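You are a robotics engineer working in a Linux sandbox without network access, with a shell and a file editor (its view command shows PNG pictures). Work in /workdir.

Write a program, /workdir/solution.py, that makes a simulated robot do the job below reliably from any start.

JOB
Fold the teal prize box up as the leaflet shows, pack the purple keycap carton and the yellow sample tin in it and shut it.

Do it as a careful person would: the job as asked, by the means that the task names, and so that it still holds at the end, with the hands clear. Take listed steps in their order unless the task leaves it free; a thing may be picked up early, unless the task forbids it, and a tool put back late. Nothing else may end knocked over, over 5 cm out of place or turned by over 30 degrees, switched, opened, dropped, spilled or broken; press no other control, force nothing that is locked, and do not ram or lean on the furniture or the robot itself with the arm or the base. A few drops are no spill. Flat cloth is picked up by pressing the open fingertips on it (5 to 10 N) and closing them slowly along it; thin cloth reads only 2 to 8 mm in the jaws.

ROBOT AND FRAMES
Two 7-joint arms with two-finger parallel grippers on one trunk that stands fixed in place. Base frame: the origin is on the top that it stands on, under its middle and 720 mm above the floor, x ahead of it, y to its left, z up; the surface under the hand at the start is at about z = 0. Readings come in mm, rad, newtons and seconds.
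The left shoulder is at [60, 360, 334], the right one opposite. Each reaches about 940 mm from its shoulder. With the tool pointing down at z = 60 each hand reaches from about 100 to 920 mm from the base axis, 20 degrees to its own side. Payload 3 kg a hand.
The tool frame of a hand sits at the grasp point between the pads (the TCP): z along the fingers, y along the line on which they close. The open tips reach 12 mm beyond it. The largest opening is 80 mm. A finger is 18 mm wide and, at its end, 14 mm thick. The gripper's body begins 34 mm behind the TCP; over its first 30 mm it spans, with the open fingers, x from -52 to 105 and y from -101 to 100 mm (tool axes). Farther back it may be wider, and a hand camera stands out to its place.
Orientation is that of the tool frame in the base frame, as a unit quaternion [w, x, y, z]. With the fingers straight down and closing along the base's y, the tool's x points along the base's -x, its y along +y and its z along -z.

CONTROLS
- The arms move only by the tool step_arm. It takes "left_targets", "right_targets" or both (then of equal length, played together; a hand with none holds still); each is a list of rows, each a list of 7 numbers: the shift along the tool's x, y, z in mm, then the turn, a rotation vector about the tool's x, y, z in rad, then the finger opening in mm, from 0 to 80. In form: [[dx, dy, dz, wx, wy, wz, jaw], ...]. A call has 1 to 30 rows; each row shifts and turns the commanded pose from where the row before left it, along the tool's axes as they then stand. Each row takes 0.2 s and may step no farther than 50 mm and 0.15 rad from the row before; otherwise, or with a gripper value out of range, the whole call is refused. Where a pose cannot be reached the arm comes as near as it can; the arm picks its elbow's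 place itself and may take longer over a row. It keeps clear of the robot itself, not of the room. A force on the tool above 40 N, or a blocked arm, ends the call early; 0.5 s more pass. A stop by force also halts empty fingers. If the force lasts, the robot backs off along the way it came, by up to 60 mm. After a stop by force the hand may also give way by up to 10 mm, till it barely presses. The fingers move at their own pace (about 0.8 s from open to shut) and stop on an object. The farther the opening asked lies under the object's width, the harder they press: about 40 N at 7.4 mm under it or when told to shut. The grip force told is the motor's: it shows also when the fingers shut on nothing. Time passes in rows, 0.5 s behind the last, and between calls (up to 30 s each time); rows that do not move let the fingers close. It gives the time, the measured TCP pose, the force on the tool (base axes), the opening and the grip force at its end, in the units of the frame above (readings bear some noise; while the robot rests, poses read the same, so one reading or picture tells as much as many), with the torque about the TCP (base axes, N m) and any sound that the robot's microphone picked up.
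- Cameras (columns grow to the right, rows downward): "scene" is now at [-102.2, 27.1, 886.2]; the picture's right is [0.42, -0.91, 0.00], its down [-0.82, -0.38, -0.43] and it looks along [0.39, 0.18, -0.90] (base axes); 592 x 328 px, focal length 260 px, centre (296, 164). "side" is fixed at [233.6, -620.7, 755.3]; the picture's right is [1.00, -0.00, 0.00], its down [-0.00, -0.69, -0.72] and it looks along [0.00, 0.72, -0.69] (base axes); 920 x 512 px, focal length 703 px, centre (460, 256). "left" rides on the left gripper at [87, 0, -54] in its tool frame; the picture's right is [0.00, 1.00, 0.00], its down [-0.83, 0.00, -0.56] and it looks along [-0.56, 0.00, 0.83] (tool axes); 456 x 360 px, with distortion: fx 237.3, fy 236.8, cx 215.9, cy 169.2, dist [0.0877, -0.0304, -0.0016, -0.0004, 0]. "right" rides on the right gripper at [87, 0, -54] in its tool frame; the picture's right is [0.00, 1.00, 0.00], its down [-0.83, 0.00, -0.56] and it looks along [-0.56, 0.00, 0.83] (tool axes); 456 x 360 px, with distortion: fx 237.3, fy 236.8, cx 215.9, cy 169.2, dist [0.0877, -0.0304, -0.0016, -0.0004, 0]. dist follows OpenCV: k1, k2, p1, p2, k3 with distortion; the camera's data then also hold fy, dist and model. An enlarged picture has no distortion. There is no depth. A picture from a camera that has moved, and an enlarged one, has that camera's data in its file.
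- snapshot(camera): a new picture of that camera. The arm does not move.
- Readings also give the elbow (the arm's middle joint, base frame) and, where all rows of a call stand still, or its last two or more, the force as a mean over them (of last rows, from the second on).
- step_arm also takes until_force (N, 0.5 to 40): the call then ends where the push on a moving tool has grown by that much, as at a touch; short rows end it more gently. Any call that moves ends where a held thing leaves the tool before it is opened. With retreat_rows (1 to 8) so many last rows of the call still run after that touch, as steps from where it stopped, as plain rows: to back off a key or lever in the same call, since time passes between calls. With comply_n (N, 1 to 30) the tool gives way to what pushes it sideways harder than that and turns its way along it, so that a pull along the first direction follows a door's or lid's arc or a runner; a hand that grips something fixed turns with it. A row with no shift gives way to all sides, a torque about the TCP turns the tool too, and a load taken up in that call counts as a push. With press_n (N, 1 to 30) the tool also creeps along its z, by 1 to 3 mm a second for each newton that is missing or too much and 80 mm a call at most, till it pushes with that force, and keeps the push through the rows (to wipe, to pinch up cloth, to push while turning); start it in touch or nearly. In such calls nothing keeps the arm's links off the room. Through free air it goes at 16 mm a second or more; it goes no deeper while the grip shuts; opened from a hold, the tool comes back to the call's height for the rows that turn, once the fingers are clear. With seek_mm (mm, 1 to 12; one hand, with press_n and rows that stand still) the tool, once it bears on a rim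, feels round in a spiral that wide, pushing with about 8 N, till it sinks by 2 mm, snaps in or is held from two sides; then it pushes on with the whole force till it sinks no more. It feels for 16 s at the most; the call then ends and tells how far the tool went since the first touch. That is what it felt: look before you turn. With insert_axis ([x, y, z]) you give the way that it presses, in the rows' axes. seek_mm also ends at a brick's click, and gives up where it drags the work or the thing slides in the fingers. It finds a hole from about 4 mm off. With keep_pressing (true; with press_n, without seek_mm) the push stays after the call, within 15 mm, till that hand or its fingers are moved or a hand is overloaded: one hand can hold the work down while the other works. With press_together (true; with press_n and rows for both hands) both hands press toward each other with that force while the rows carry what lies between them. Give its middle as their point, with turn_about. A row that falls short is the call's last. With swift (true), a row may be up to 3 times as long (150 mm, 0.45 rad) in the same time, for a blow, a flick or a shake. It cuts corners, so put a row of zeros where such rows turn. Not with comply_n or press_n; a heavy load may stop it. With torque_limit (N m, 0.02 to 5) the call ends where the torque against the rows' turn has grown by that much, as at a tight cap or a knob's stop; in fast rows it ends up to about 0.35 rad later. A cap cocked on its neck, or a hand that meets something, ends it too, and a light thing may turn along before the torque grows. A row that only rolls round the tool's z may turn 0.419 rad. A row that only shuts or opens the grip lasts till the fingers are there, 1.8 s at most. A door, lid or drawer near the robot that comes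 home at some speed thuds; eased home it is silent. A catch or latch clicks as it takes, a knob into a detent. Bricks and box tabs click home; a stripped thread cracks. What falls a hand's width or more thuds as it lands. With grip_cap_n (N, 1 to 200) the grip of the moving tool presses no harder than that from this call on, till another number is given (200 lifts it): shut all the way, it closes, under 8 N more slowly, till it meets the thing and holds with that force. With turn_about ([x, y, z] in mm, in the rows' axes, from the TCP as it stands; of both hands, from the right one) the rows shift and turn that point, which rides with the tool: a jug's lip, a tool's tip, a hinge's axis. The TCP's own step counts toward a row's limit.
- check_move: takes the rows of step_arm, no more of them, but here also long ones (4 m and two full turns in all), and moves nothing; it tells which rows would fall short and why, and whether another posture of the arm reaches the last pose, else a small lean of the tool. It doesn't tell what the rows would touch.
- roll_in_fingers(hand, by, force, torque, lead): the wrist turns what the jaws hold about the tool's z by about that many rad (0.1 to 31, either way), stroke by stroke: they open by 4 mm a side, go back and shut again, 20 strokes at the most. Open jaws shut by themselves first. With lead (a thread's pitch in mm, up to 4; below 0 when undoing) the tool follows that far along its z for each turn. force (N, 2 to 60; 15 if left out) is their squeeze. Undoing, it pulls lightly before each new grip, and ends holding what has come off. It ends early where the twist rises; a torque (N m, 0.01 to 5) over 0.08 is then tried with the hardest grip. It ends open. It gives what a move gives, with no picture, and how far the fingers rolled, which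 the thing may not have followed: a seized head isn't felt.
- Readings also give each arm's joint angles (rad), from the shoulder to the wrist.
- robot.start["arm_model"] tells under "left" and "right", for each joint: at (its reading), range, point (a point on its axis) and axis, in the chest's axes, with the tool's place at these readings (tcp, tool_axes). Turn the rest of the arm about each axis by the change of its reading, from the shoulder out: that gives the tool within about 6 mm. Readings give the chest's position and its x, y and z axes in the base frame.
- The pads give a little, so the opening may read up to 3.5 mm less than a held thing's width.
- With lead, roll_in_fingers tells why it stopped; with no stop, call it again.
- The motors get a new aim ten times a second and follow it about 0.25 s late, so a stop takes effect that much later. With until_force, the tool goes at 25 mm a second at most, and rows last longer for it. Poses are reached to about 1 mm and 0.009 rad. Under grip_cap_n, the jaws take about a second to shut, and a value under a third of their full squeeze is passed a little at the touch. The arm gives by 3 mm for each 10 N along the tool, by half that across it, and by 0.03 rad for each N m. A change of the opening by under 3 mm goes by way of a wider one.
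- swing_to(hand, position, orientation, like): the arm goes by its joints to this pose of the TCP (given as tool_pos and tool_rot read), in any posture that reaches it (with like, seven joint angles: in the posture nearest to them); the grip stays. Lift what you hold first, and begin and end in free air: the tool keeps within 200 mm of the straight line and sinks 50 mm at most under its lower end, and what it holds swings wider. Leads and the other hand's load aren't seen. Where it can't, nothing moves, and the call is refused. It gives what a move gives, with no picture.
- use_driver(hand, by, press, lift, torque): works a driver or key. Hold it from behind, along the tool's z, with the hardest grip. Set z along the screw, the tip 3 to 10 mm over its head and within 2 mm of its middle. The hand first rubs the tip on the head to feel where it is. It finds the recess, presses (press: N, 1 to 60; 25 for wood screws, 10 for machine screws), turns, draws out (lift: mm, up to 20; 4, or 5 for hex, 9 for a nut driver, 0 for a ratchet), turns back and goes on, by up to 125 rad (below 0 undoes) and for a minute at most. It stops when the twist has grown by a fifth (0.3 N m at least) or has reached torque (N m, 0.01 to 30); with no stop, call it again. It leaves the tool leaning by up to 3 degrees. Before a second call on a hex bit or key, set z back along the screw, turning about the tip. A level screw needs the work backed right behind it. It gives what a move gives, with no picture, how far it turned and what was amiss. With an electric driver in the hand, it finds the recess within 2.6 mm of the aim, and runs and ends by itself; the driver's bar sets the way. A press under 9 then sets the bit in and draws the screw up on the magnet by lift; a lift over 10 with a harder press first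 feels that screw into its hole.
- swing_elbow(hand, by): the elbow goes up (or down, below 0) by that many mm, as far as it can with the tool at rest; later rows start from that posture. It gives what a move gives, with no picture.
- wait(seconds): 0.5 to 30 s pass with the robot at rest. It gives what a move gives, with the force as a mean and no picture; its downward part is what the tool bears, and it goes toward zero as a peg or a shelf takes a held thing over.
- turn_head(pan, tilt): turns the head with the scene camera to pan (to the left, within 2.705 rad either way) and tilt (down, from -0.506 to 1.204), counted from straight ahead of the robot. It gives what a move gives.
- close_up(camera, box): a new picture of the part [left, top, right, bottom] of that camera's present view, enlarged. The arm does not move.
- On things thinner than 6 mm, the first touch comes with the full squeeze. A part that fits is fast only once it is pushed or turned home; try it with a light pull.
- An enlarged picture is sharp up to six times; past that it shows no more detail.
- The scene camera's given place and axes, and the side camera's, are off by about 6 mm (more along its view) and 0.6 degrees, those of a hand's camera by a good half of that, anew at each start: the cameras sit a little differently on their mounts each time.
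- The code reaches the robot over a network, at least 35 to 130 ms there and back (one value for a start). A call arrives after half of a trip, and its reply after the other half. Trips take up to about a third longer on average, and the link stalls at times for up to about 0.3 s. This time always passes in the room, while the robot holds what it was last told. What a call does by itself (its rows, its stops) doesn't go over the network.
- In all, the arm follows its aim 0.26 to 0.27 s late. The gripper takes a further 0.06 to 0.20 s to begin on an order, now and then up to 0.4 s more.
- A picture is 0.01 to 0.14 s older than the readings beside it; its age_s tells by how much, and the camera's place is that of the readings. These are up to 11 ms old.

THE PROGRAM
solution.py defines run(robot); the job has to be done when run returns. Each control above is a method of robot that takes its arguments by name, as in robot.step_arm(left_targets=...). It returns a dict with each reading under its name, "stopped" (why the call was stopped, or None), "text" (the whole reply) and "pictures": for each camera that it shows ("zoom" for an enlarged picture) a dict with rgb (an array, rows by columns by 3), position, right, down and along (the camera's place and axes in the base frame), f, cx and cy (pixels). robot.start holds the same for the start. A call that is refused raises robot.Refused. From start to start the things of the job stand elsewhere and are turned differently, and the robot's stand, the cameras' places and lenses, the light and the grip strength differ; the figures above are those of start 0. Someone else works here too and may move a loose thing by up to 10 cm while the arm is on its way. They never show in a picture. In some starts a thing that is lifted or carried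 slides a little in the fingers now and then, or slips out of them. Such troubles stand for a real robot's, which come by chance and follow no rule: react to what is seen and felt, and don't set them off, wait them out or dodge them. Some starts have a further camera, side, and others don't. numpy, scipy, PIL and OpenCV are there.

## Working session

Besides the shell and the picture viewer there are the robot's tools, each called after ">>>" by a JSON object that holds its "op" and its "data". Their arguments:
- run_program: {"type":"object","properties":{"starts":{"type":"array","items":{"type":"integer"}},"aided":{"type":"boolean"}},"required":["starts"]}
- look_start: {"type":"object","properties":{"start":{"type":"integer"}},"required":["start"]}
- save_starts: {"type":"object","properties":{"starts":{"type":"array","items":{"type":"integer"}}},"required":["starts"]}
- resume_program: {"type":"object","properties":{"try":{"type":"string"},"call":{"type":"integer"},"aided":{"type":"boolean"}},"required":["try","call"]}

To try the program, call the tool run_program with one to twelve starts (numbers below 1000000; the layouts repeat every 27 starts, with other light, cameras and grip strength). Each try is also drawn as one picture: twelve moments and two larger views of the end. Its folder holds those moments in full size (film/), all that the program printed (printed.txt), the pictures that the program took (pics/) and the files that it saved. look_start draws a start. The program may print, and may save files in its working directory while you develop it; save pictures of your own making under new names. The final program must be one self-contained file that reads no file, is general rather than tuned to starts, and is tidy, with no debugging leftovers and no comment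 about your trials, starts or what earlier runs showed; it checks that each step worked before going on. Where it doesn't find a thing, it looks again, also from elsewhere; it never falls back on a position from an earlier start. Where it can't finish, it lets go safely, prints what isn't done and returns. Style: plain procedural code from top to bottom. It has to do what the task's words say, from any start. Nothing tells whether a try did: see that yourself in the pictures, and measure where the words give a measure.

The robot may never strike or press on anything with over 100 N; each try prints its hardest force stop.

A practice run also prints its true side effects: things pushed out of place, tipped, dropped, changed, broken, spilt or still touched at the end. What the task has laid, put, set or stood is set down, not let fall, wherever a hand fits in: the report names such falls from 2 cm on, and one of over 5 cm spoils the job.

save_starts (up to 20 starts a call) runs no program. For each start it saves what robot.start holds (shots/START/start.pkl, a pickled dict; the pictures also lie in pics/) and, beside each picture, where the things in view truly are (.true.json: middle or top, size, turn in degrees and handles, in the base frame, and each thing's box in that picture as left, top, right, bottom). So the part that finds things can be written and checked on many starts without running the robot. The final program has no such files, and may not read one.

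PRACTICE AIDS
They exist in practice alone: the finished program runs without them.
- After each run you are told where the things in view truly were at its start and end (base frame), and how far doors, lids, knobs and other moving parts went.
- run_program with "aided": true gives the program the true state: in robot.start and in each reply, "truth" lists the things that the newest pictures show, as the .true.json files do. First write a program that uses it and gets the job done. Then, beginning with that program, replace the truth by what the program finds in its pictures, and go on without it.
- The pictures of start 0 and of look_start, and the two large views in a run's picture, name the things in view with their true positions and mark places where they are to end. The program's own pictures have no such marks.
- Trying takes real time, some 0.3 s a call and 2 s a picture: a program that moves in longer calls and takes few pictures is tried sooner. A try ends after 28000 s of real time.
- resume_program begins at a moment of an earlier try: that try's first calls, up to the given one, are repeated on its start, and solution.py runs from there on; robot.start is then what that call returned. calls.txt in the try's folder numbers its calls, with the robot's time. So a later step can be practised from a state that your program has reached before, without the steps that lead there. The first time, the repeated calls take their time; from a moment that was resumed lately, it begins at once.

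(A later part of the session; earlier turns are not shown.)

```bash
cd /workdir && cat src/e_steps.py src/f_do.py
```

```text
# ---------------------------------------------------------------- what each step asks of the two hands

U, V = np.eye(3)[:2]
HOLD_JAW = 76.
LEAN = 20.
LID_JAW = 56.
SLIP = 4.


def hovering(p, R, height=None):
    return np.append(p[:2], max(height or HOVER, p[2] + 45)), R


def about_back(point, angle):
    """A point turned about the back wall's crease, the way that the back wall folds."""
    part = PANELS['back wall']
    return part['hinge'] + turned(part['axis'], angle) @ (point - part['hinge'])


def holder_options(spots, away, bends, facings, leans=(0, 15, 28, 42)):
    """Ways to press the card onto the table with open fingertips, leaning away from the other hand.

    Once the back wall is creased, the lid stands in the air: the fingers rock it down, and the tray rises meanwhile.
    """
    raised = bends.get('back wall', 0.)
    F, t = panel_frames(bends)['lid']
    walls = (rim_points(bends) - t) @ F
    options = []
    for spot in spots:
        for facing in facings:
            for lean in leans:
                R = tool(facing, away * lean)
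                p = tip_at(spot + 3 * UP, R, HOLD_JAW)
                if abs(R[2, 1]) < 0.01 and body_gap(p, R, walls, HOLD_JAW) > 2:
                    contact = spot + 3 * UP + (p - tip_at(spot + 3 * UP, R, HOLD_JAW, V)) * [0, 1, 0]
                    arc = [p + about_back(contact, angle) - contact for angle in np.arange(raised + 10, 5, -5)] if raised > 12 else []
                    options.append({'keys': [hovering((arc + [p])[0], R, hover_over(bends)), (p, R)], 'spot': spot, 'arc': arc,
                                    'cost': lean / 6})
    return options


def hover_over(bends):
    return max(HOVER, rim_points(bends)[:, 2].max() + 35)


def against(part, angle, R, lap):
    """Tool position that puts the closed fingertips behind a panel that stands at this angle, lap below its edge."""
    out = part['out']
    lean = np.degrees(np.arcsin(-R[:, 2] @ out))
    ray, back = (turned(part['axis'], angle) @ d for d in (out, -UP))
    edge = part['hinge'] + part['reach'] * ray + 1.5 * back
    corner = edge + lap * (R[:, 2] if angle < 90 - lean else -ray)
    half = PAD[::-1] @ np.abs(part['axis'] @ R[:, :2])
    corner = corner + back * max(0, 2 * half * np.sin(np.radians(angle + lean - 180)))
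    return corner - TIP * R[:, 2] + half * np.cross(part['axis'], R[:, 2])


def flat_step(name, peak, bends):
    """Lift a flat panel by its edge and push it over."""
    part = PANELS[name]
    out, side = part['out'], part['axis']
    middle = part['hinge'] * [1, 1, 0] + (16 * V if 'wing' in name else 0)
    part = dict(part, hinge=middle + 1.5 * UP, reach=108.5 if name == 'front wall' else part['reach'])
    depth = middle @ out - (PANELS[part['parent']]['outline'] @ out).min()
    spots = [middle - out * d for d in (depth - 13, depth - 36, depth - 60)]
    workers = []
    for facing in (out, -out):
        upright, leaning = tool(facing), tool(facing, out * LEAN)
        p = tip_at(middle + out * (part['reach'] + 6), upright, toward=-out)
        keys = [hovering(p, upright, hover_over(bends)), (p, upright), (against(part, 50, upright, 0) - 5 * out, upright), (against(part, 25, leaning, 10), leaning),
                (against(part, peak, leaning, 15), leaning)]
        workers.append({'keys': keys, 'spot': p * [1, 1, 0], 'facing': facing, 'part': part, 'peak': peak})
    return {'holder': holder_options(spots, -out, bends, (out, -out)), 'worker': workers}


def far_holders(bends, toward):
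    """Ways to hold the sheet by its lid end (toward 1) or its front end (toward -1)."""
    options = []
    for v in ((150, 200, 250) if toward > 0 else (-150, -172)):
        options += holder_options([v * V], toward * V, bends, (V, -V), (0, 15, 30))
        for sign in (1, -1):
            for u in (0, 55) if toward > 0 else ():
                options += holder_options([max(v, 185) * V + sign * u * U], sign * U, bends, (U, -U), (0, 25))
    return options


def on_ear(name, angle, facing, side=83.):
    """Tool pose that has an ear between the fingers when it stands at this angle."""
    ear = PANELS[name]
    wall = PANELS[ear['parent']]
    F, t = panel_frames({ear['parent']: side, name: angle})[name]
    x, z = facing * ear['out'], -wall['out']
    return F @ (131 * wall['out'] + 114 * ear['out'] + 1.5 * UP) + t, F @ np.column_stack([x, np.cross(z, x), z])


def ear_step(name, bends):
    workers = []
    for facing in (1, -1):
        keys = [on_ear(name, angle, facing) for angle in (0, 45, 90, 148, 90)]
        workers.append({'keys': [hovering(*keys[0]), *keys, hovering(*keys[-1])], 'spot': np.zeros(3), 'name': name,
                        'facing': facing, 'jaw': 44})
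    return {'holder': far_holders(bends, -PANELS[name]['out'][1]), 'worker': workers}


def on_inner_wall(front, inner, along):
    """A point on the back of the inner wall when the front wall and the inner wall stand at these angles to the table."""
    F, t = panel_frames({'front wall': front, 'wall top': 0.75 * (inner - front), 'inner wall': 0.25 * (inner - front)})['inner wall']
    return F @ [0, -136.3 - along, 0] + t


def front_step(bends):
    """One hand holds a side upright by pinching it, so that the front wall has something to stop against."""
    workers, holders = [], []
    for facing in (1, -1):
        R = tool(facing * U)
        for u in (60, -60):
            keys = [(tip_at(np.array(point, float), R), R) for point in ((0, -206, 0), (u, -228, 8), (u, -135, 75), (u, -60, 57), (u, -73, 10))]
            workers.append({'keys': [hovering(*keys[0]), *keys, hovering(*keys[-1])], 'spot': -206 * V, 'shift': u})
        for sign in (1, -1):
            for v, lean in ((54, 0), (54, 15), (54, 30)):
                R = tool(facing * V, lean * V)
                p = np.array([sign * 89.5, v, 45.])
                holders.append({'keys': [hovering(p, R), (p, R)], 'spot': np.zeros(3), 'pinch': True, 'jaw': 44, 'press': 20, 'cost': lean / 6})
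    return {'holder': holders, 'worker': workers}


def tipped(p, R, angle):
    """A tool pose that tips the tray onto its back. The hand turns a little farther, since the card twists between the pads."""
    return about_back(p, -angle), turned(PANELS['back wall']['axis'], -angle - min(angle / 4, 8)) @ R


def back_step(bends):
    """One hand holds the tray by a side and tips it over; the table then pushes the back wall up against the ears."""
    walls = rim_points(bends)
    options = []
    for sign in (1, -1):
        for facing in (V, -V):
            for v, lean in ((-42, 40), (-42, 25), (-42, 10), (-10, 28), (-10, 12)):
                R = tool(facing, -lean * V)
                p = np.array([sign * 89.5, v, 47.])
                keys = [tipped(p, R, angle) for angle in (0, 30, 60, 89)]
                if body_gap(p, R, walls) > 2 and body_gap(*keys[-1], PANELS['lid']['rim']) > 12:
                    options.append({'keys': [hovering(p, R), *keys], 'spot': 130 * V, 'jaw': 44, 'cost': abs(lean - 30) / 6})
    return {'worker': options}


def on_prize(top, facing, lean, shift):
    """Tool poses above and on a prize whose length lies along v, gripped this far from its middle toward the camera."""
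    R = tool(facing * V, facing * lean * V)
    p = top + facing * shift * V - 11 * UP - TIP * R[:, 2]
    return [(p + 60 * UP, R), (p, R)]


def pick_step(top):
    return {'worker': [{'keys': on_prize(top * UP, facing, lean, shift), 'spot': np.zeros(3), 'hold': (lean, shift), 'jaw': 70,
                        'cost': abs(lean) / 1.5 + abs(shift) / 6}
                       for facing in (1, -1) for lean in (0, 10, -10, 20, -20) for shift in (0, 22, -22)]}


def put_step(hand, u, hold):
    options = []
    for facing in (1, -1):
        above, down = on_prize(np.array([u, 0, 20.]), facing, *hold)
        options.append({'keys': [(above[0] + 45 * UP, above[1]), down], 'spot': np.zeros(3)})
    return {'worker': options, 'hands': (hand,)}


def on_lid(back, lid, R, lap):
    """Tool position that puts the closed fingertips behind the lid, lap from its front edge, at these folding angles."""
    part = PANELS['lid']
    return against(dict(part, hinge=about_back(part['hinge'], back)), back + lid, R, lap)


def astride_lid(lid, R):
    """Tool position with one open finger behind the back wall and the other on the lid, which stands at this angle."""
    across = np.cross(R[:, 2], U) * np.sign(np.cross(R[:, 2], U)[2])
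    middle = (78 + SLIP) * V + LID_JAW / 2 * across * V
    edges = middle + np.outer([LID_JAW / 2, LID_JAW / 2 + PAD[1]], across)
    heights = 54.6 + (76.5 - edges[:, 1]) / np.tan(np.radians(lid)) + 1.5 / np.sin(np.radians(lid))
    return middle + UP * (heights - edges[:, 2]).max() - TIP * R[:, 2]


def on_flap(lid, flap, R, down):
    """Tool position that puts the fingertips' upper edge on the outside of the flap, this far down from its crease."""
    F, t = panel_frames({'back wall': 90, 'lid': lid, 'lid flap': flap})['lid flap']
    return F @ [0, 272.7 + down, 0] + t - TIP * R[:, 2] + PAD[0] * R[:, 0] + SLIP * V


def lid_step(bends):
    """One hand holds the front wall down and then steers the flap, while the other pushes the lid over."""
    workers, holders = [], []
    for facing in (U, -U):
        R = tool(facing, 36 * V)
        keys = [(on_lid(back, lid, R, 10), R) for back, lid in ((bends['back wall'], 0), (89, 25))]
        workers.append({'keys': [hovering(keys[0][0] + 25 * V, R, hover_over(bends)), *keys, (astride_lid(92, R), R)],
                        'spot': np.zeros(3)})
    R = tool(-V, -36 * V)
    for u in (0, 22, -22):
        p = tip_at(np.array([u, -66, 55.]), R, 56, V)
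        holders.append({'keys': [hovering(p, R), (p, R), (on_flap(60, 55, R, 28) + u * U, R)], 'spot': np.zeros(3), 'arc': [],
                        'jaw': 56, 'press': 14, 'cost': abs(u) / 10})
    return {'holder': holders, 'worker': workers}


# ---------------------------------------------------------------- where the box can go

def pose_distance(a, b):
    return np.sqrt(((a - b)[..., :2] ** 2).sum(-1) + (200 * wrapped((a - b)[..., 2])) ** 2)


def box_room(least, bends):
    """Gap between the box and the things around, the robot's stand and the table's edge."""
    rim = rim_points(bends)[::2]
    return np.min([least(state['ground'], rim), least(state['table'], PANELS['floor']['outline'] * 0.6 + 25 * V),
                   least(state['stand'], np.vstack([rim[rim[:, 2] > 4], np.zeros(3)]))], 0)


def room_at(poses, bends):
    return box_room(lambda field, points: lookup(field, placed(poses, points)).min(-1), bends)


def grips(bends):
    """Ways to pinch a panel that stands up, as a handle to slide the box by."""
    walls = rim_points(bends)
    options = []
    for name, shifts in (('left side', (0, 40, -40)), ('right side', (0, 40, -40)), ('left lid wing', (15,)),
                         ('right lid wing', (15,)), ('lid flap', (0, 45, -45)), ('front wall', (0, 50, -50))):
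        if not 60 < bends.get(name, 0) < 125:
            continue
        part, (F, t) = PANELS[name], panel_frames({name: max(bends[name], 90)})[name]
        lean = -part['out'] * max(bends[name] - 90, 0)
        for shift in shifts:
            point = part['hinge'] + part['out'] * (part['reach'] - 9) + shift * np.abs(part['axis'])
            p = F @ point + t + (3.4 * V if name == 'front wall' else 0)
            for facing in (part['axis'], -part['axis']):
                R = tool(facing, lean)
                if body_gap(p, R, walls) > 2:
                    options.append({'keys': [hovering(p, R), (p, R)], 'spot': np.zeros(3), 'name': name,
                                    'cost': abs(shift) / 20 + 4 * ('lid' in name)})
    return options or pressing_grips()


def pressing_grips():
    """Ways to drag the flat sheet by pressing on one of its small panels, which turn best under the fingers."""
    options = []
    for u, v, jaw, cost in ((99, 203, 76, 0), (116, 102, 26, 8), (116, -102, 26, 8), (116, 0, 76, 20)):
        for spot in (np.array([u, v, 3.]), np.array([-u, v, 3.])):
            for facing, lean in ((U, 0), (-U, 0), (U, 20), (-U, 20), (U, -25), (-U, -25)):
                R = tool(facing, facing * lean)
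                p = tip_at(spot, R, jaw)
                options.append({'keys': [hovering(p, R), (p, R)], 'spot': spot, 'jaw': jaw, 'cost': cost + abs(lean) / 8})
    return options


def pose_graph(bends):
    """Effort of sliding the box from its pose to each pose of the grid, the way back from each, and the room there."""
    room = box_room(least_over_grid, bends)
    handles = [least_over_grid(state['space'][..., 9] - 36, p + BALLS[6][2:9, :3] * [1, 1, 0] @ R.T)
               for p, R in (option['keys'][1] for option in grips(bends))]
    price = 1 + np.clip(20 - room, 0, None) ** 2 / 40 + (np.clip(12 - np.max(handles, 0), 0, None) if handles else 0)
    index = np.arange(room.size).reshape(room.shape)
    links = []
    for shift in np.argwhere(np.ones((3, 3, 3)))[14:] - 1:
        target = np.roll(index, -shift, (0, 1, 2))
        inside = (np.abs(POSES.reshape(-1, 3)[target] - POSES)[..., :2].max(-1) < 30) & (np.minimum(room, room.flat[target]) > -15)
        length = np.linalg.norm(shift * [20, 20, 35])
        links.append((length * (price + price.flat[target])[inside] / 2, index[inside], target[inside]))
    apart = pose_distance(POSES, state['pose'])
    near = apart < 42
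    links.append((apart[near] * price[near] + 1e-3, np.full(near.sum(), room.size), index[near]))
    weight, a, b = map(np.concatenate, zip(*links))
    graph = sparse.csr_matrix((weight, (a, b)), shape=(room.size + 1,) * 2)
    effort, before = csgraph.dijkstra(graph, directed=False, indices=room.size, return_predecessors=True)
    return effort[:-1], before[:-1], room.ravel()


def way_to(goal, before):
    """A smoothed row of poses from the box's pose to a pose of the grid."""
    way = []
    while goal < len(before):
        way.insert(0, POSES.reshape(-1, 3)[goal])
        goal = before[goal]
    way = np.array([state['pose'], *way])
    way[:, 2] = np.unwrap(way[:, 2])
    way[1:-1] = (way[:-2] + 2 * way[1:-1] + way[2:]) / 4
    return way


# ---------------------------------------------------------------- working on the box

def at(point):
    return placed(state['pose'], point)


def toward(direction):
    return pose_axes(state['pose']) @ direction


def touch(hand, shift, force=2.):
    """Move slowly until something is felt; returns where the tool then is."""
    if not move(hand, [aim(hand)[0] + shift], step=0.8, until_force=force):
        raise Trouble('the %s hand felt nothing where it should have' % hand)
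    return tool_pose(hand)[0]


def take_places(plan):
    """Bring the hands over their work, and hold the card down with the holding one."""
    goals = {role['hand']: role['q'][0] for role in sorted(plan.values(), key=lambda role: -np.abs(role['q'][0] - HOME)[:2].sum())}
    travel({hand: HOME for hand in HANDS if hand not in goals} | goals)
    for name, role in plan.items():
        move(role['hand'], [on_box(*role['keys'][0])], role.get('jaw', HOLD_JAW if name == 'holder' else 0))
    if 'holder' not in plan:
        return
    holder = plan['holder']
    hand, (p, R) = holder['hand'], on_box(*holder['keys'][1])
    if holder.get('pinch'):
        pinch(hand, p, R)
    else:
        if holder['arc']:
            move(hand, list(at(np.array(holder['arc']))) + [p + 8 * UP] * 2 + [p + 4 * UP])
            ang('rocked')  #D
        else:
            lower(hand, p + 4 * UP, R)
        touch(hand, -11 * UP, 4)
    stay(hand, 6, press_n=holder.get('press', 26), insert_axis=(-R[2]).tolist(), keep_pressing=True)


def pinch(hand, p, R):
    """Take a standing panel firmly between the fingers."""
    move(hand, [(p - depth * R[:, 2], R) for depth in (36, 24)])
    settle(hand)
    move(hand, [p - depth * R[:, 2] for depth in (10, 3, 0, 0)])
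    move(hand, [p] * 5, 0)
    ang('pinched')  #D
    if not 1.2 < reading(hand, 'opening') < 13:
        raise Trouble('the %s hand did not get hold of the card' % hand)


def leave_places(plan):
    for name in ('worker', 'holder')[:len(plan)]:
        role = plan[name]
        hand = role['hand']
        if role.get('pinch'):
            move(hand, [aim(hand)[0]] * 2, 30)
        if role.get('arc'):
            move(hand, list(at(np.array(role['arc'][::-1]))))
        rise(hand, role['keys'][0][0][2])


def feel_edge(hand, p, R, out):
    """From p beside the card, find the table and then the card's edge. Returns the tool's place at the edge, just over the table."""
    lower(hand, p + 3 * UP, R)
    table = touch(hand, -10 * UP)[2]
    p = np.append(aim(hand)[0][:2], table + 1.2)
    move(hand, [p, p - out, p - out])
    p[2] += np.clip(table + 1.2 - tool_pose(hand)[0][2], -1, 1)
    move(hand, [p - 1.5 * out])
    felt = touch(hand, -13 * out)
    return aim(hand)[0] + UP * np.clip(table + 0.8 - felt[2], -1, 0.5)


def fold_flat(plan):
    """Lever a flat panel up by its edge, get the fingers behind it, and push it over as far as planned."""
    role = plan['worker']
    hand, part, peak = role['hand'], role['part'], role['peak']
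    out, reach = toward(part['out']), part['reach']
    p, R = on_box(*role['keys'][1])
    edge = feel_edge(hand, p, R, out)
    error = out * ((edge - p) @ out + 6)
    log('    edge error', error @ out)  #D

    def pin(angle, squeeze):
        ray, back = (toward(turned(part['axis'], angle) @ d) for d in (part['out'], -UP))
        return edge + (reach - squeeze) * ray + 1.5 * (back + UP) - reach * out

    lifted = min(peak, 50)
    move(hand, [pin(0, squeeze) for squeeze in (2, 4, SQUEEZE, SQUEEZE)])
    move(hand, [pin(angle, SQUEEZE + angle / 50) for angle in (1, 2.5, 5, 8, 11, 15)])
    ang('15')  #D
    move(hand, [pin(angle, SQUEEZE + angle / 50) for angle in np.linspace(19, lifted, 9)])
    ang('lifted')  #D
    rest = 0.65 * (lifted - 16)
    move(hand, [pin(angle, (angle - lifted) * 0.2) for angle in np.linspace(lifted, rest, 5)] + [pin(rest, -6) + 3 * out])
    ang('rest')  #D
    if peak == lifted:
        return
    leaning = role['keys'][3][1]

    def behind(angle, lap, gap=0.):
        p, R = on_box(against(part, angle, leaning, lap), leaning)
        return p + error + gap * out, R

    move(hand, [behind(rest, 8, 7), behind(rest, 8, 2)], step=8)
    move(hand, [behind(angle, np.interp(angle, [rest, 60], [8, 15]), -1) for angle in np.arange(rest, 70, 4)])
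    ang('70')  #D
    move(hand, [behind(angle, np.interp(angle, [125, 170], [15, 6])) for angle in (*np.arange(74, peak - 3, 6), peak)])
    note(state['robot'].wait(seconds=5))
    ang('peak')  #D
    move(hand, [behind(angle, np.interp(angle, [125, 170], [15, 6])) for angle in np.linspace(peak, 0.65 * (peak - 16) - 12, 7)] + [behind(0.65 * (peak - 16) - 12, 15, 8)])
    move(hand, [(aim(hand)[0] + 40 * UP, R)])
    ang('done')  #D


SQUEEZE = 6.


def best_grip(way):
    """The hand, grip and posture that take the box farthest along a row of poses."""
    options = grips(state['bends'])
    best = (-99., None)
    for hand in HANDS:
        found = ways(hand, options, way[:1], 80).get(0)
        if found is None:
            continue
        other = chain(OTHER[hand], HOME)[2]
        p, R = (np.array([options[i]['keys'][1][k] for i in found['choice']]) for k in (0, 1))
        spots = np.array([options[i]['spot'] for i in found['choice']])
        q, room = found['q'][:, 1], np.minimum(found['room'], ROOMY)
        for count, pose in enumerate(way[1:], 2):
            q = follow(hand, q, placed(pose, p), pose_axes(pose) @ R)
            free, balls = freedom(hand, q)
            room = np.min([room, free, ball_gap(balls, other), lookup(state['table'], placed(pose, spots)) - 20], 0)
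            lifted = freedom(hand, follow(hand, q, placed(pose, p) + 70 * UP, pose_axes(pose) @ R))[0]
            score = 40 * count / len(way) + 10 * (count == len(way)) + np.minimum(room, lifted) - found['cost'] / 2
            score[np.minimum(room, lifted) < 3] = -99
            i = score.argmax()
            if score[i] > best[0]:
                best = score[i], dict(options[found['choice'][i]], hand=hand, q=found['q'][i], way=way[:count])
    if best[1] is None:
        raise Trouble('no hand can take hold of the box to slide it')
    return best[1]


def slide(way):
    """Slide the box some way along a row of poses, by a standing panel or, while it is flat, by pressing on it."""
    flat = 'jaw' in grips(state['bends'])[0]
    role = best_grip(way[:6] if flat else way)
    hand, way, (p, R) = role['hand'], role['way'], role['keys'][1]
    log('SLIDE', hand, role.get('name', role['spot']), len(way), way[-1] * [1, 1, 57.3])  #D
    travel({OTHER[hand]: HOME, hand: role['q'][0]})
    move(hand, [on_box(*role['keys'][0])], role.get('jaw', 40))
    if flat:
        lower(hand, *on_box(p + 4 * UP, R))
        touch(hand, -11 * UP)
        press = {'press_n': 15, 'insert_axis': (-R[2]).tolist()}
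        stay(hand, 3, **press)
        p = p + UP * (aim(hand)[0][2] - p[2])
        state['pose'] = way[-1].copy()
        for pose in way[1:]:
            move(hand, [(np.append(placed(pose, p)[:2], aim(hand)[0][2]), pose_axes(pose) @ R)], step=4, turn=0.03, **press)
    else:
        pinch(hand, *on_box(p, R))
        poses = [(placed(pose, p + 2 * UP), pose_axes(pose) @ R) for pose in way]
        move(hand, poses + [poses[-1][0] - 2 * UP] * 2, step=25, turn=0.1)
        state['pose'] = way[-1].copy()
        move(hand, [aim(hand)[0]] * 3, 30)
    rise(hand)
    ang('let go')  #D


def fold_ear(plan):
    """Take an ear loosely between the fingers and swing it round its crease, far enough for it to stay."""
    role = plan['worker']
    hand = role['hand']

    def arc(start, end):
        return [on_box(*on_ear(role['name'], angle, role['facing'])) for angle in np.linspace(start, end, int(abs(end - start) / 7) + 2)]

    p, R = arc(0, 0)[0]
    lower(hand, p, R)
    stay(hand, 3)
    move(hand, [p] * 4, 5.5)
    ang('forked')  #D
    move(hand, arc(0, 148))
    note(state['robot'].wait(seconds=5))
    ang('peak')  #D
    move(hand, arc(148, 86))
    move(hand, [aim(hand)[0]] * 2 + [on_box(*on_ear(role['name'], 86, role['facing'], 91))] * 3, 0, step=4)
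    ang('nudged')  #D
    move(hand, [aim(hand)[0]] * 2, 22)
    ang('done')  #D


def fold_front(plan):
    """Roll the front wall, its top and the inner wall over the ears, then pinch them together so that the tabs catch."""
    role = plan['worker']
    hand, out = role['hand'], toward(-V)
    p, R = on_box(*role['keys'][1])
    edge = feel_edge(hand, p, R, out)
    error = out * ((edge - p) @ out + 6)
    log('    edge error', error @ out)  #D

    def pin(angle, squeeze):
        return edge + toward(on_inner_wall(0, angle, 48.7 - squeeze) - on_inner_wall(0, 0, 48.7))

    move(hand, [pin(0, squeeze) for squeeze in (2, 4, SQUEEZE, SQUEEZE)])
    move(hand, [pin(angle, SQUEEZE + angle / 50) for angle in (1, 2.5, 5, 8, 11, 15)])
    ang('15')  #D
    move(hand, [pin(angle, SQUEEZE + angle / 50) for angle in np.linspace(19, 45, 7)])
    move(hand, [pin(angle, SQUEEZE + angle / 50) for angle in np.linspace(49, 70, 6)])
    ang('lifted')  #D
    move(hand, [pin(angle, (angle - 70) * 0.15) for angle in np.linspace(70, 24, 6)] + [pin(24, -6) + 30 * out])
    ang('rest')  #D
    jaw = 58.
    error = error + toward(role['shift'] * U)

    def pusher(corner):
        return at(corner + TIP * UP - (PAD[1] + jaw / 2) * V) + error

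    def behind(front, inner):
        return pusher(on_inner_wall(front, inner, 48.7) - 15 * UP if inner < 90 else on_inner_wall(front, inner, np.interp(inner, [120, 165], [33.7, 52])))

    move(hand, [behind(0, 24) + 10 * out] * 4 + [behind(0, 24) + 3 * out], jaw)
    fronts, inners = (0, 8, 20, 38, 64, 88, 90, 90), (24, 40, 60, 90, 108, 132, 156, 180)
    for low, high in ((24, 90), (90, 132), (132, 156), (156, 180)):
        move(hand, [behind(np.interp(inner, inners, fronts), inner) for inner in np.arange(low, high + 1, 3)[1:]])
        ang(high)  #D
    for low, high in ((0, 20), (20, 40), (40, 55)):
        move(hand, [pusher(np.array([0, -55 + 37 * np.cos(a), 57 - 37 * np.sin(a)])) for a in np.radians(np.arange(low, high + 1, 4))])
        ang(180 + high)  #D
    move(hand, [pusher(np.array([0, -35., 12]))], step=3)
    ang('down')  #D

    def astride(jaw, roll=0.):
        tilted = turned(toward(U), roll) @ R
        return at(np.array([0, -77.5 + jaw / 2, 12])) + error - TIP * tilted[:, 2], tilted

    move(hand, [astride(44)] * 3, 44)
    move(hand, [astride(26)] * 3, 26)
    ang(26)  #D
    move(hand, [astride(18)] * 6, 0)
    ang(0)  #D
    for roll, jaw in ((4, 14), (8, 10), (0, 10), (-3, 10)):
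        move(hand, [astride(jaw, roll)] * 3, turn=0.03)
        ang(roll)  #D
    move(hand, [astride(10)] * 4, 11)
    stay(hand, 10, press_n=25)
    ang('pressed')  #D
    move(hand, [aim(hand)[0]] * 3, 30)
    ang('done')  #D


def fold_back(plan):
    """Tip the tray onto its back and set it down again, which leaves the back wall and the lid raised."""
    role = plan['worker']
    hand, (p, R) = role['hand'], role['keys'][1]
    pinch(hand, *on_box(p, R))
    for low, high in ((0, 44), (44, 89), (89, 40), (40, 0)):
        move(hand, [on_box(*tipped(p, R, angle)) for angle in np.linspace(low, high, 10)])
        ang(high)  #D
    move(hand, [aim(hand)[0]] * 2, 30)
    ang('done')  #D


def shut_lid(plan):
    """Push the lid over from behind, back the box up, steer the flap in from the front, and press the lid home."""
    rear, front = plan['worker']['hand'], plan['holder']['hand']
    R = plan['worker']['keys'][-1][1]
    holding, S = plan['holder']['keys'][1]
    raised, flap, across = state['bends']['back wall'], state['bends']['lid flap'], holding[0] * U

    def behind(total, gap=0.):
        back = np.interp(total, [raised, 85, 115], [raised, 77, 89])
        return at(on_lid(back, total - back, R, np.interp(total, [60, 100], [10, 30])) + gap * V)

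    def thumb(lid, flap, down):
        return at(on_flap(lid, flap, S, down) + across)

    def lid_to(angle):
        move(rear, [at(astride_lid(angle, R))], step=2.5)
        ang('lid %d' % angle)  #D

    move(rear, [behind(raised, 25) + 30 * UP, behind(raised - 4, 14), behind(raised, 6)], step=20)
    move(rear, [behind(total) for total in np.linspace(raised, 120, 25)])
    ang(120)  #D
    move(rear, [at(astride_lid(36, R))], LID_JAW, step=8)
    ang(36)  #D
    lid_to(46)
    move(front, [at(holding + [0, -14, 9]), at(holding + [0, -55, 12]), at(holding + [0, -55, 65])])
    settle(front)
    ang('off')  #D
    lid_to(63)
    move(front, [thumb(63, flap - 4, 26) - depth * toward(S[:, 2]) for depth in (22, 12, 6, 0)])
    for k in range(3):
        move(front, [thumb(63, angle, 26) for angle in np.linspace(flap, 104, 15)[5 * k:5 * k + 5]])
        ang('bent')  #D
    for lid, angle, down in ((67, 107, 32), (71, 106, 28), (76, 104, 26), (82, 100, 17)):
        move(front, [thumb(min(lid - 4, 76), angle, down)], step=3)
        ang('thumb')  #D
        lid_to(lid)
    move(front, [aim(front)[0] + toward(np.array(shift, float)) for shift in ((0, -4, 0), (0, -9, 1), (0, -25, 5), (0, -25, 45))])
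    ang('let go')  #D
    lid_to(87)
    lid_to(92)
    top = at(tip_at(across + [0, -42, 57], S))
    move(front, [top + 40 * UP, top + 32 * UP])
    move(front, [top + 12 * UP], step=3)
    ang('half')  #D
    move(front, [top - 14 * UP], step=1.5, until_force=14)
    ang('down')  #D
    note(state['robot'].wait(seconds=6))
    ang('pressed')  #D
    move(front, [aim(front)[0] + 15 * UP, aim(front)[0] + 50 * UP])
    ang('up')  #D
    move(rear, [aim(rear)[0] + 5 * UP] * 4)
    ang('lifted')  #D
    move(rear, [aim(rear)[0] + toward(V) * shift + UP * shift for shift in (3, 8, 25)])
    ang('clear')  #D
```

```bash
cd /workdir && cat src/dbg.py src/truth_room.py src/x_common.py src/x_exp.py; echo ------; cat vis.py; echo -----; cat tmp/t9.py; echo ----; cat feas.py; echo ----; cat tmp/x_lid.py; cat lg.sh l.sh
```

```text
# ---- debugging layer
import time
np.set_printoptions(precision=1, suppress=True, linewidth=200)
LOG = open('log.txt', 'w')
FULL = open('full.txt', 'w')
TRUE = {}
def log(*a): print(*a, file=LOG, flush=True)
_note = note
def note(reply):
    print(reply['text'], '\n', file=FULL, flush=True)
    for t in reply.get('truth') or []: TRUE[t['name'].replace('teal prize box', '').strip()] = t
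    return _note(reply) if 'left_tool_pos' in reply else reply
def true_bends():
    return {n: t['now'] for n, t in TRUE.items() if 'now' in t}
def true_pose():
    b = TRUE['']; return np.array([b['centre'][0], b['centre'][1], np.radians(b['yaw'])])
def angles():
    if '' not in TRUE: return ''
    return ' '.join(f"{''.join(w[0] for w in n.split()).upper()}={a:.0f}" for n, a in sorted(true_bends().items()) if abs(a) > 0.4) + ' @' + str([TRUE[''].get(k) for k in ('centre', 'yaw', 'tilt')]).replace('.0', '')
def trace_move(hand, p, reply):
    B = pose_axes(state.get('pose', np.zeros(3))).T; m = tool_pose(hand)[0]; c = state.get('pose', np.zeros(3)) * [1, 1, 0]
    extra = [l[:130] for l in reply['text'].split('\n') if l and not l.startswith(('left_', 'right_', 'chest', 'head', 't:', 'stopped', 'stops so', 'left joints', 'right joints')) and 'changed by as' not in l]
    stop = 'STOP ' + str(reply['stopped'])[11:70] if reply['stopped'] else ''
    log(f"  t{reply['t']:.0f} {hand[0]}", B @ (m - c), 'e', B @ (m - p), 'F', B @ reading(hand, 'contact_force'), 'j', reply[hand + '_opening'], stop, extra or '')
def trace_swing(hand, q, reply):
    d = np.abs(joints(hand) - q).max()
    log(f"  t{reply['t']:.0f} {hand[0]} swing dq {d:.2f} e", tool_pose(hand)[0] - aim(hand)[0], reply['stopped'] or '')
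def ang(text=''): log('    >', text, angles(), state['reply'].get('sound') or '')
def proj(p, X):
    d = np.array(X, float) - p['position']; z = d @ p['along']
    return p['cx'] + p['f'] * (d @ p['right']) / z, p['cy'] + p['f'] * (d @ p['down']) / z
def peek(cam, point, w=60):
    if cam not in state.setdefault('cams', {}): state['cams'][cam] = note(state['robot'].snapshot(camera=cam))['pictures'][cam]
    u, v = proj(state['cams'][cam], placed(state['pose'], np.array(point, float)))
    H, W = {'side': (512, 920), 'scene': (328, 592)}[cam]
    u = np.clip(u, w, W - w); v = np.clip(v, w * .556, H - w * .556)
    note(state['robot'].close_up(camera=cam, box=[float(b) for b in (u - w, v - w * .555, u + w, v + w * .555)]))


def true_room(things, family):
    heights = np.zeros(SHAPE[:2]); x, y = CELLS[..., 0], CELLS[..., 1]
    def local(c, yaw):
        a = np.radians(yaw); return (x - c[0]) * np.cos(a) + (y - c[1]) * np.sin(a), -(x - c[0]) * np.sin(a) + (y - c[1]) * np.cos(a)
    def rect(c, yaw, size, h):
        u, v = local(c, yaw); np.maximum(heights, h * ((abs(u) < size[0] / 2 + 3) & (abs(v) < size[1] / 2 + 3)), out=heights)
    def blob(c, r, h):
        np.maximum(heights, h * np.sqrt(np.clip(1 - (np.hypot(x - c[0], y - c[1]) / r) ** 4, 0, 1)), out=heights)
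    def leaflet(c, yaw):
        u, v = local(c, yaw); np.maximum(heights, np.clip((v + 102) * 2.7, 0, 270) * ((abs(u) < 215) & (v < 100)), out=heights)
    if 'purple keycap carton' in things and not state.get('packing'): rect((np.array(things['purple keycap carton']['centre']) + things['yellow sample tin']['centre']) / 2, things['yellow sample tin']['yaw'], (160, 160), 8)
    if family == 'B':
        blob(things['orange t-shirt']['centre'] if 'orange t-shirt' in things else (361, -240), 120, 95)
        leaflet((-10, -228), 135); table = (x + y < 721) & (x - y < 1150)
    else:
        leaflet(things['leaflet']['centre'], things['leaflet']['yaw'])
        e, d = (0, 0) if family == 'A' else (50, 350)
        blob((308 + e, 318 + d), 122, 95); blob((556 + e, -639 + d), 125, 95); rect((314 + e, -626 + d), 0, (244, 220), 22)
        table = (x > -110 + e) & (x < 700 + e) & (y < 650 + d) & (y > -900)
    return heights, table
FAMILY = {s: 'A' for s in (4, 5, 7, 8, 9, 10, 12, 13, 14, 15, 16, 24, 25)} | {s: 'C' for s in (1, 18, 22, 23, 26)} | {s: 'B' for s in (0, 2, 3, 6, 11, 17, 19, 20, 21)}


def begin(robot, start):
    import json
    state['robot'] = robot
    note(robot.start)
    state['aim'] = {hand: tool_pose(hand) for hand in HANDS}
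    state['jaw'] = {hand: float(np.clip(round(reading(hand, 'opening').item()), 0, 80)) for hand in HANDS}
    things = {}
    for c in ['scene', 'side', 'left', 'right']:
        for t in json.load(open(f'/workdir/shots/{start}/pics/000_{c}.true.json'))['things']: things[t['name']] = t
    map_room(*true_room(things, FAMILY[start])); state['things'] = things; state['start'] = start
    state['bends'] = true_bends()
    state['pose'] = np.array([*things['teal prize box']['centre'][:2], np.radians(things['teal prize box']['yaw'])])
    if '' in TRUE: state['pose'] = true_pose()


def see(cam='scene'):
    state.setdefault('cams', {})[cam] = note(state['robot'].snapshot(camera=cam))['pictures'][cam]
    state['pose'] = true_pose(); state['bends'].update(true_bends())
    if cam == 'scene' and 'side' in state['cams']: see('side')
    else: ang('SEE')


def find_place(steps, limit=500):
    effort, before, room = pose_graph(state['bends'])
    free = np.nonzero((room > 10) & np.isfinite(effort))[0]
    free = np.random.default_rng(0).permutation(free)[:limit]
    total = np.full(len(free), 99.)
    for step in steps:
        s = np.array([r[0] for r in assignments(step, POSES.reshape(-1, 3)[free])])
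        total = np.minimum(total, s); free, total = free[total > 0], total[total > 0]
    k = np.argmax(total - effort[free] / 150); log('PLACE', POSES.reshape(-1, 3)[free[k]] * [1, 1, 57.3], total[k], effort[free[k]], len(free))
    return free[k]


def bring(goal):
    for _ in range(8):
        if pose_distance(POSES.reshape(-1, 3)[goal], state['pose']) < 14: return
        slide(way_to(goal, pose_graph(state['bends'])[1])); park(); see()


def do(step, act):
    for attempt in range(3):
        score, plan = assignments(step, state['pose'][None])[0]
        if score < 9 or attempt:
            bring(find_place([step])); score, plan = assignments(step, state['pose'][None])[0]
        log('PLAN', act.__name__, round(score), {r: (plan[r]['hand'], plan[r]['spot'], plan[r]['keys'][1][1][:, 0], plan[r]['keys'][1][1][:, 2]) for r in plan})
        try: take_places(plan)
        except Trouble as why:
            log('TROUBLE', why)
            for hand in HANDS:
                if aim(hand)[0][2] < 100: rise(hand)
            continue
        act(plan); leave_places(plan); state['pose'] = true_pose(); state['bends'].update(true_bends())
        return


def pack(name, u):
    t = state['things'][name]; prize = np.array([*t['centre'][:2], np.radians(t['yaw'])])
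    state['packing'] = True; map_room(*true_room(state['things'], FAMILY[state['start']]))
    score, plan = assignments(pick_step(24), prize[None])[0]
    pick = plan['worker']; hand = pick['hand']
    log('PICK', name, score, hand, pick['hold'])
    step = put_step(hand, u, pick['hold'])
    state['packing'] = False; map_room(*true_room(state['things'], FAMILY[state['start']]))
    score, plan = assignments(step, state['pose'][None])[0]
    if score < 9:
        bring(find_place([step])); score, plan = assignments(step, state['pose'][None])[0]
    put = plan['worker']
    travel({OTHER[hand]: HOME, hand: pick['q'][0]})
    above, down = [(placed(prize, p), pose_axes(prize) @ R) for p, R in pick['keys']]
    move(hand, [above], 70); note(state['robot'].snapshot(camera=hand))
    lower(hand, *down)
    move(hand, [down[0]], 0)
    move(hand, [down[0] + 10 * UP, above[0]])
    travel({hand: put['q'][0]})
    note(state['robot'].snapshot(camera=hand))
    p, R = on_box(*put['keys'][1])
    lower(hand, p + 12 * UP, R)
    touch(hand, -20 * UP, 3)
    log('   down', TRUE.get(name))
    move(hand, [aim(hand)[0]] * 2, reading(hand, 'opening') + 6)
    rise(hand, 130)
    note(state['robot'].snapshot(camera=hand)); log('   put', TRUE.get(name))


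SURVEY = np.array([[0.1, -0.8, 0., 2.45, 0., 1.5, -1.47], [0.45, -0.2, 0., 2., 0., 1.35, -2.75], [-0.8, -0.23, 0., 2., 0., 1.35, -3.3]])


def run(robot):
    import pickle
    t0 = time.time()
    state['robot'] = robot
    note(robot.start)
    state['aim'] = {hand: tool_pose(hand) for hand in HANDS}
    state['jaw'] = {hand: 80. for hand in HANDS}
    state['bends'] = {}; state['pose'] = np.zeros(3)
    map_room(270. * (CELLS[..., 0] > 380), np.ones(SHAPE[:2], bool))
    for hand in HANDS:
        rise(hand, 400)
    park()
    data = []
    note(robot.turn_head(pan=0., tilt=1.2))
    data.append(note(robot.snapshot(camera='scene')))
    for hand in HANDS:
        for q in SURVEY:
            travel({hand: q})
            data.append(note(robot.snapshot(camera=hand)))
        park()
    data.append(note(robot.close_up(camera='scene', box=[200, 120, 400, 231])))
    data.append(note(robot.close_up(camera='scene', box=[220, 100, 380, 260])))
    pickle.dump(data, open('survey.pkl', 'wb'))
    print('real', time.strftime('%X', time.gmtime(t0)), time.time() - t0, time.process_time())
------
import sys,json,time,pickle,glob
exec(''.join(open('/workdir/src/'+f).read() for f in ['a_kin.py','b_box.py','c_move.py','d_plan.py','d2_see.py','e_steps.py','truth_room.py']))
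from PIL import Image
np.set_printoptions(precision=1,suppress=True,linewidth=200)
def truth(s):
    th={}
    for c in ['scene','side','left','right']:
        for t in json.load(open(f'/workdir/shots/{s%27}/pics/000_{c}.true.json'))['things']: th[t['name']]=t
    return th
SURVEYS={int(f.split('start')[1].split('/')[0]):f for f in sorted(glob.glob('/workdir/runs/*/survey.pkl'))}
def survey(s):
    state['whites']=np.ones((3,3),'f4'); state['mounts']=np.zeros((3,6)); state['heights']=np.zeros(SHAPE[:2])
    D=pickle.load(open(SURVEYS[s],'rb'))[:7]
    SV=np.array([[0.1,-0.8,0.,2.45,0.,1.5,-1.47],[0.45,-0.2,0.,2.,0.,1.35,-2.75],[-0.8,-0.23,0.,2.,0.,1.35,-3.3]]); out=[]
    for k,d in enumerate(D):
        c=next(iter(d['pictures'])); state['reply']={h+'_joint angles':SV[(k-1)%3] if h==c else HOME for h in HANDS}|{h+'_opening':80. for h in HANDS}
        out.append(view_of(c,d))
    return out
def sheet(ims,cols,name='tmp/a.png'):
    h=max(i.shape[0] for i in ims); w=max(i.shape[1] for i in ims)
    M=np.zeros((h*((len(ims)-1)//cols+1),w*cols,3),'u1')
    for k,i in enumerate(ims): M[k//cols*h:k//cols*h+i.shape[0],k%cols*w:k%cols*w+i.shape[1]]=np.clip(i if i.ndim==3 else i[...,None],0,255)
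    Image.fromarray(M).save('/workdir/'+name)
def top(a): return a[::-1,::-1]
-----
exec(open('/workdir/vis.py').read())
ims=[]
for s in SURVEYS:
    t=time.time(); V_=survey(s); balance_whites(V_); th=truth(s); b=th['teal prize box']; T=np.array([*b['centre'][:2],np.radians(b['yaw'])])
    t1=time.time(); pose=search_box(V_,{},POSES[::2,::2].reshape(-1,3)); t2=time.time()
    p2,_,share,L=fit_box(V_,pose,{},30,True); e=lambda p:np.array([*(p-T)[:2],np.degrees(wrapped(p-T)[2])])
    print(s,e(pose),e(p2),'share %.2f len %d'%(share,L),'t %.1f %.1f %.1f'%(t1-t,t2-t1,time.time()-t2), [round(float(np.median(g['gap'][g['gap']<99])),1) for g in state['edges'] if len(g['gap'])>9])
    print('   ',(state['mounts']*[1,1,1,57,57,57]).ravel())
    if s in (1,7,8):
        L=th['leaflet']; LP=np.array([*L['centre'][:2],np.radians(L['yaw'])])
        uu,ww=np.meshgrid(np.arange(-230,230,1.5),np.arange(300,-10,-1.5)); best=[]
        def rect(v,v0,tl): 
            px=project(v,placed(LP,np.dstack([uu,v0+ww*np.sin(np.radians(tl)),ww*np.cos(np.radians(tl))])))[0]; return at_pixels(v['pale'],px),at_pixels(v['clear'],px),at_pixels(v['rgb'],px)
        for v0 in range(-112,-85,3):
            for tl in range(14,32,2):
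                A=[rect(v,v0,tl) for v in V_]; best.append((sum(((A[0][0]>0)&(a[0]>0)&a[1]).sum()/1e3-0.5*(((A[0][0]>0)|(a[0]>0))&a[1]).sum()/1e3 for a in A[1:]),v0,tl))
        print('   leaf',sorted(best)[-3:]); ims.append(rect(V_[0],*max(best)[1:])[2])
    if s in (1,7,8):
        im=[]; uu,vv=np.meshgrid(np.arange(-160,160,1.),np.arange(330,-210,-1.)); 
G=[]
for s in list(SURVEYS):
    V_=survey(s); balance_whites(V_); b=truth(s)['teal prize box']; p2=fit_box(V_,np.array([*b['centre'][:2],np.radians(b['yaw'])]),{},30,True)[0]
    for g in state['edges']: G+= [(c,x) for c,x,n in zip(g['chosen'],g['gap'],g['noise']) if x<99]
G=np.array(G)
for n in PANELS:
    if 'left' in n: continue
    print(n,[(RIM[i,:2].round().astype(int).tolist(),round(float(np.median(G[G[:,0]==i,1])),1)) for i in np.nonzero(RIM_PANEL==n)[0] if (G[:,0]==i).sum()>5 and abs(np.median(G[G[:,0]==i,1]))>1.0])
sheet(ims,3)
----
import sys,json,time
exec(''.join(open('src/'+f).read() for f in ['a_kin.py','b_box.py','c_move.py','d_plan.py','e_steps.py','truth_room.py']))
np.set_printoptions(precision=1,suppress=True,linewidth=200)
def load(s):
    th={}
    for c in ['scene','side','left','right']:
        for t in json.load(open(f'shots/{s}/pics/000_{c}.true.json'))['things']: th[t['name']]=t
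    map_room(*true_room(th,FAMILY[s])); b=th['teal prize box']
    state['pose']=np.array([*b['centre'][:2],np.radians(b['yaw'])]); return th
def steps():
    b={}; out=[]
    def add(n,st): out.append((n,st,dict(b)))
    add('fw',flat_step('front wall',50,b))
    add('Rs',flat_step('right side',132,b)); add('Ls',flat_step('left side',132,b))
    add('Rw0',flat_step('right lid wing',170,b)); add('Lw0',flat_step('left lid wing',170,b)); add('fl0',flat_step('lid flap',170,b))
    b['front wall']=20; b['right side']=76; add('Ls2',flat_step('left side',132,b)); b['left side']=76
    for n in ('right front ear','left front ear','right back ear','left back ear'): add(n[0]+n.split()[1][0]+'e',ear_step(n,b)); b[n]=85
    add('front',front_step(b)); b.update({n:90 for n in PANELS if any(w in n for w in('side','ear','front wall','top','inner'))})
    add('Rw',flat_step('right lid wing',170,b)); b['right lid wing']=100; add('Lw',flat_step('left lid wing',170,b)); b['left lid wing']=100
    add('fl',flat_step('lid flap',170,b))
    return out
if __name__=='__main__':
  ST=steps(); print([(n,len(s['holder']),len(s['worker'])) for n,s,b in ST])
  for s in map(int,sys.argv[1:]):
    t=time.time(); load(s); print('start',s,state['pose'],'room %.1fs'%(time.time()-t))
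    for n,st,b in ST:
        t=time.time(); here=assignments(st,state['pose'][None])[0]; t1=time.time()
        eff,bef,room=pose_graph(b); t2=time.time()
        I=np.nonzero((room>8)&np.isfinite(eff))[0]; P=POSES.reshape(-1,3)
        J=np.random.default_rng(0).permutation(I)[:400]
        res=assignments(st,P[J]); sc=np.array([r[0] for r in res]); rm=np.array([r[1]['room'] if r[1] else -9 for r in res])
        k=np.argmax(sc-eff[J]/60) if len(J) else 0
        print(f'  {n:6} here {here[0]:4.0f} free {len(I):5} ok {(rm>2).mean():.2f} good {(rm>14).mean():.2f} best {sc[k]:4.0f} room {rm[k]:3.0f} eff {eff[J][k]:4.0f}',P[J][k]*[1,1,57.3],'t %.1f %.1f %.1f'%(t1-t,t2-t1,time.time()-t2))
----


def run(robot):
    begin(robot, 23)
    state['bends'] = {n: 90 for n in PANELS if any(w in n for w in ('side', 'ear', 'front wall', 'top', 'inner'))} | {'back wall': 22, 'right lid wing': 92}
    see(); see('side')
    b = state['bends']
    if b.get('left lid wing', 0) < 60:
        do(flat_step('left lid wing', 168, b), fold_flat)
        park(); see()
    do(lid_step(b), shut_lid)
    park(); see()
    note(robot.wait(seconds=30)); see()
    peek('side', [0, 0, 30], 110); peek('scene', [0, 0, 30], 55)
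#!/bin/sh
# $1 = filter level: 0 all, 1 no travel lines
cat $(./last.sh)/log.txt | sed 's/the force on the tool passed its limit.*/FORCE40/; s/ hand out of reach, approached as far as the arm can//; s/STOP.*changed by as.*/TOUCH/; s/array//g; s/  */ /g' | grep -v "swing dq 0.0" | if [ "$1" = 1 ]; then grep -Ev '^ t[0-9]+ . \[.*F \[ ?-?[01]\.[0-9]? +-?[01]\.[0-9]? +-?[01]\.[0-9]? ?\] j [0-9.]+ *(TOUCH)?$' ; else cat; fi | cut -c1-${2:-170}
#!/bin/sh
./lg.sh ${1:-1} ${2:-200} | sed -E 's/(FW|IW|WT|LBE|LFE|RBE|RFE|LS|RS)=(8[2-9]|9[0-2]) //g'
```

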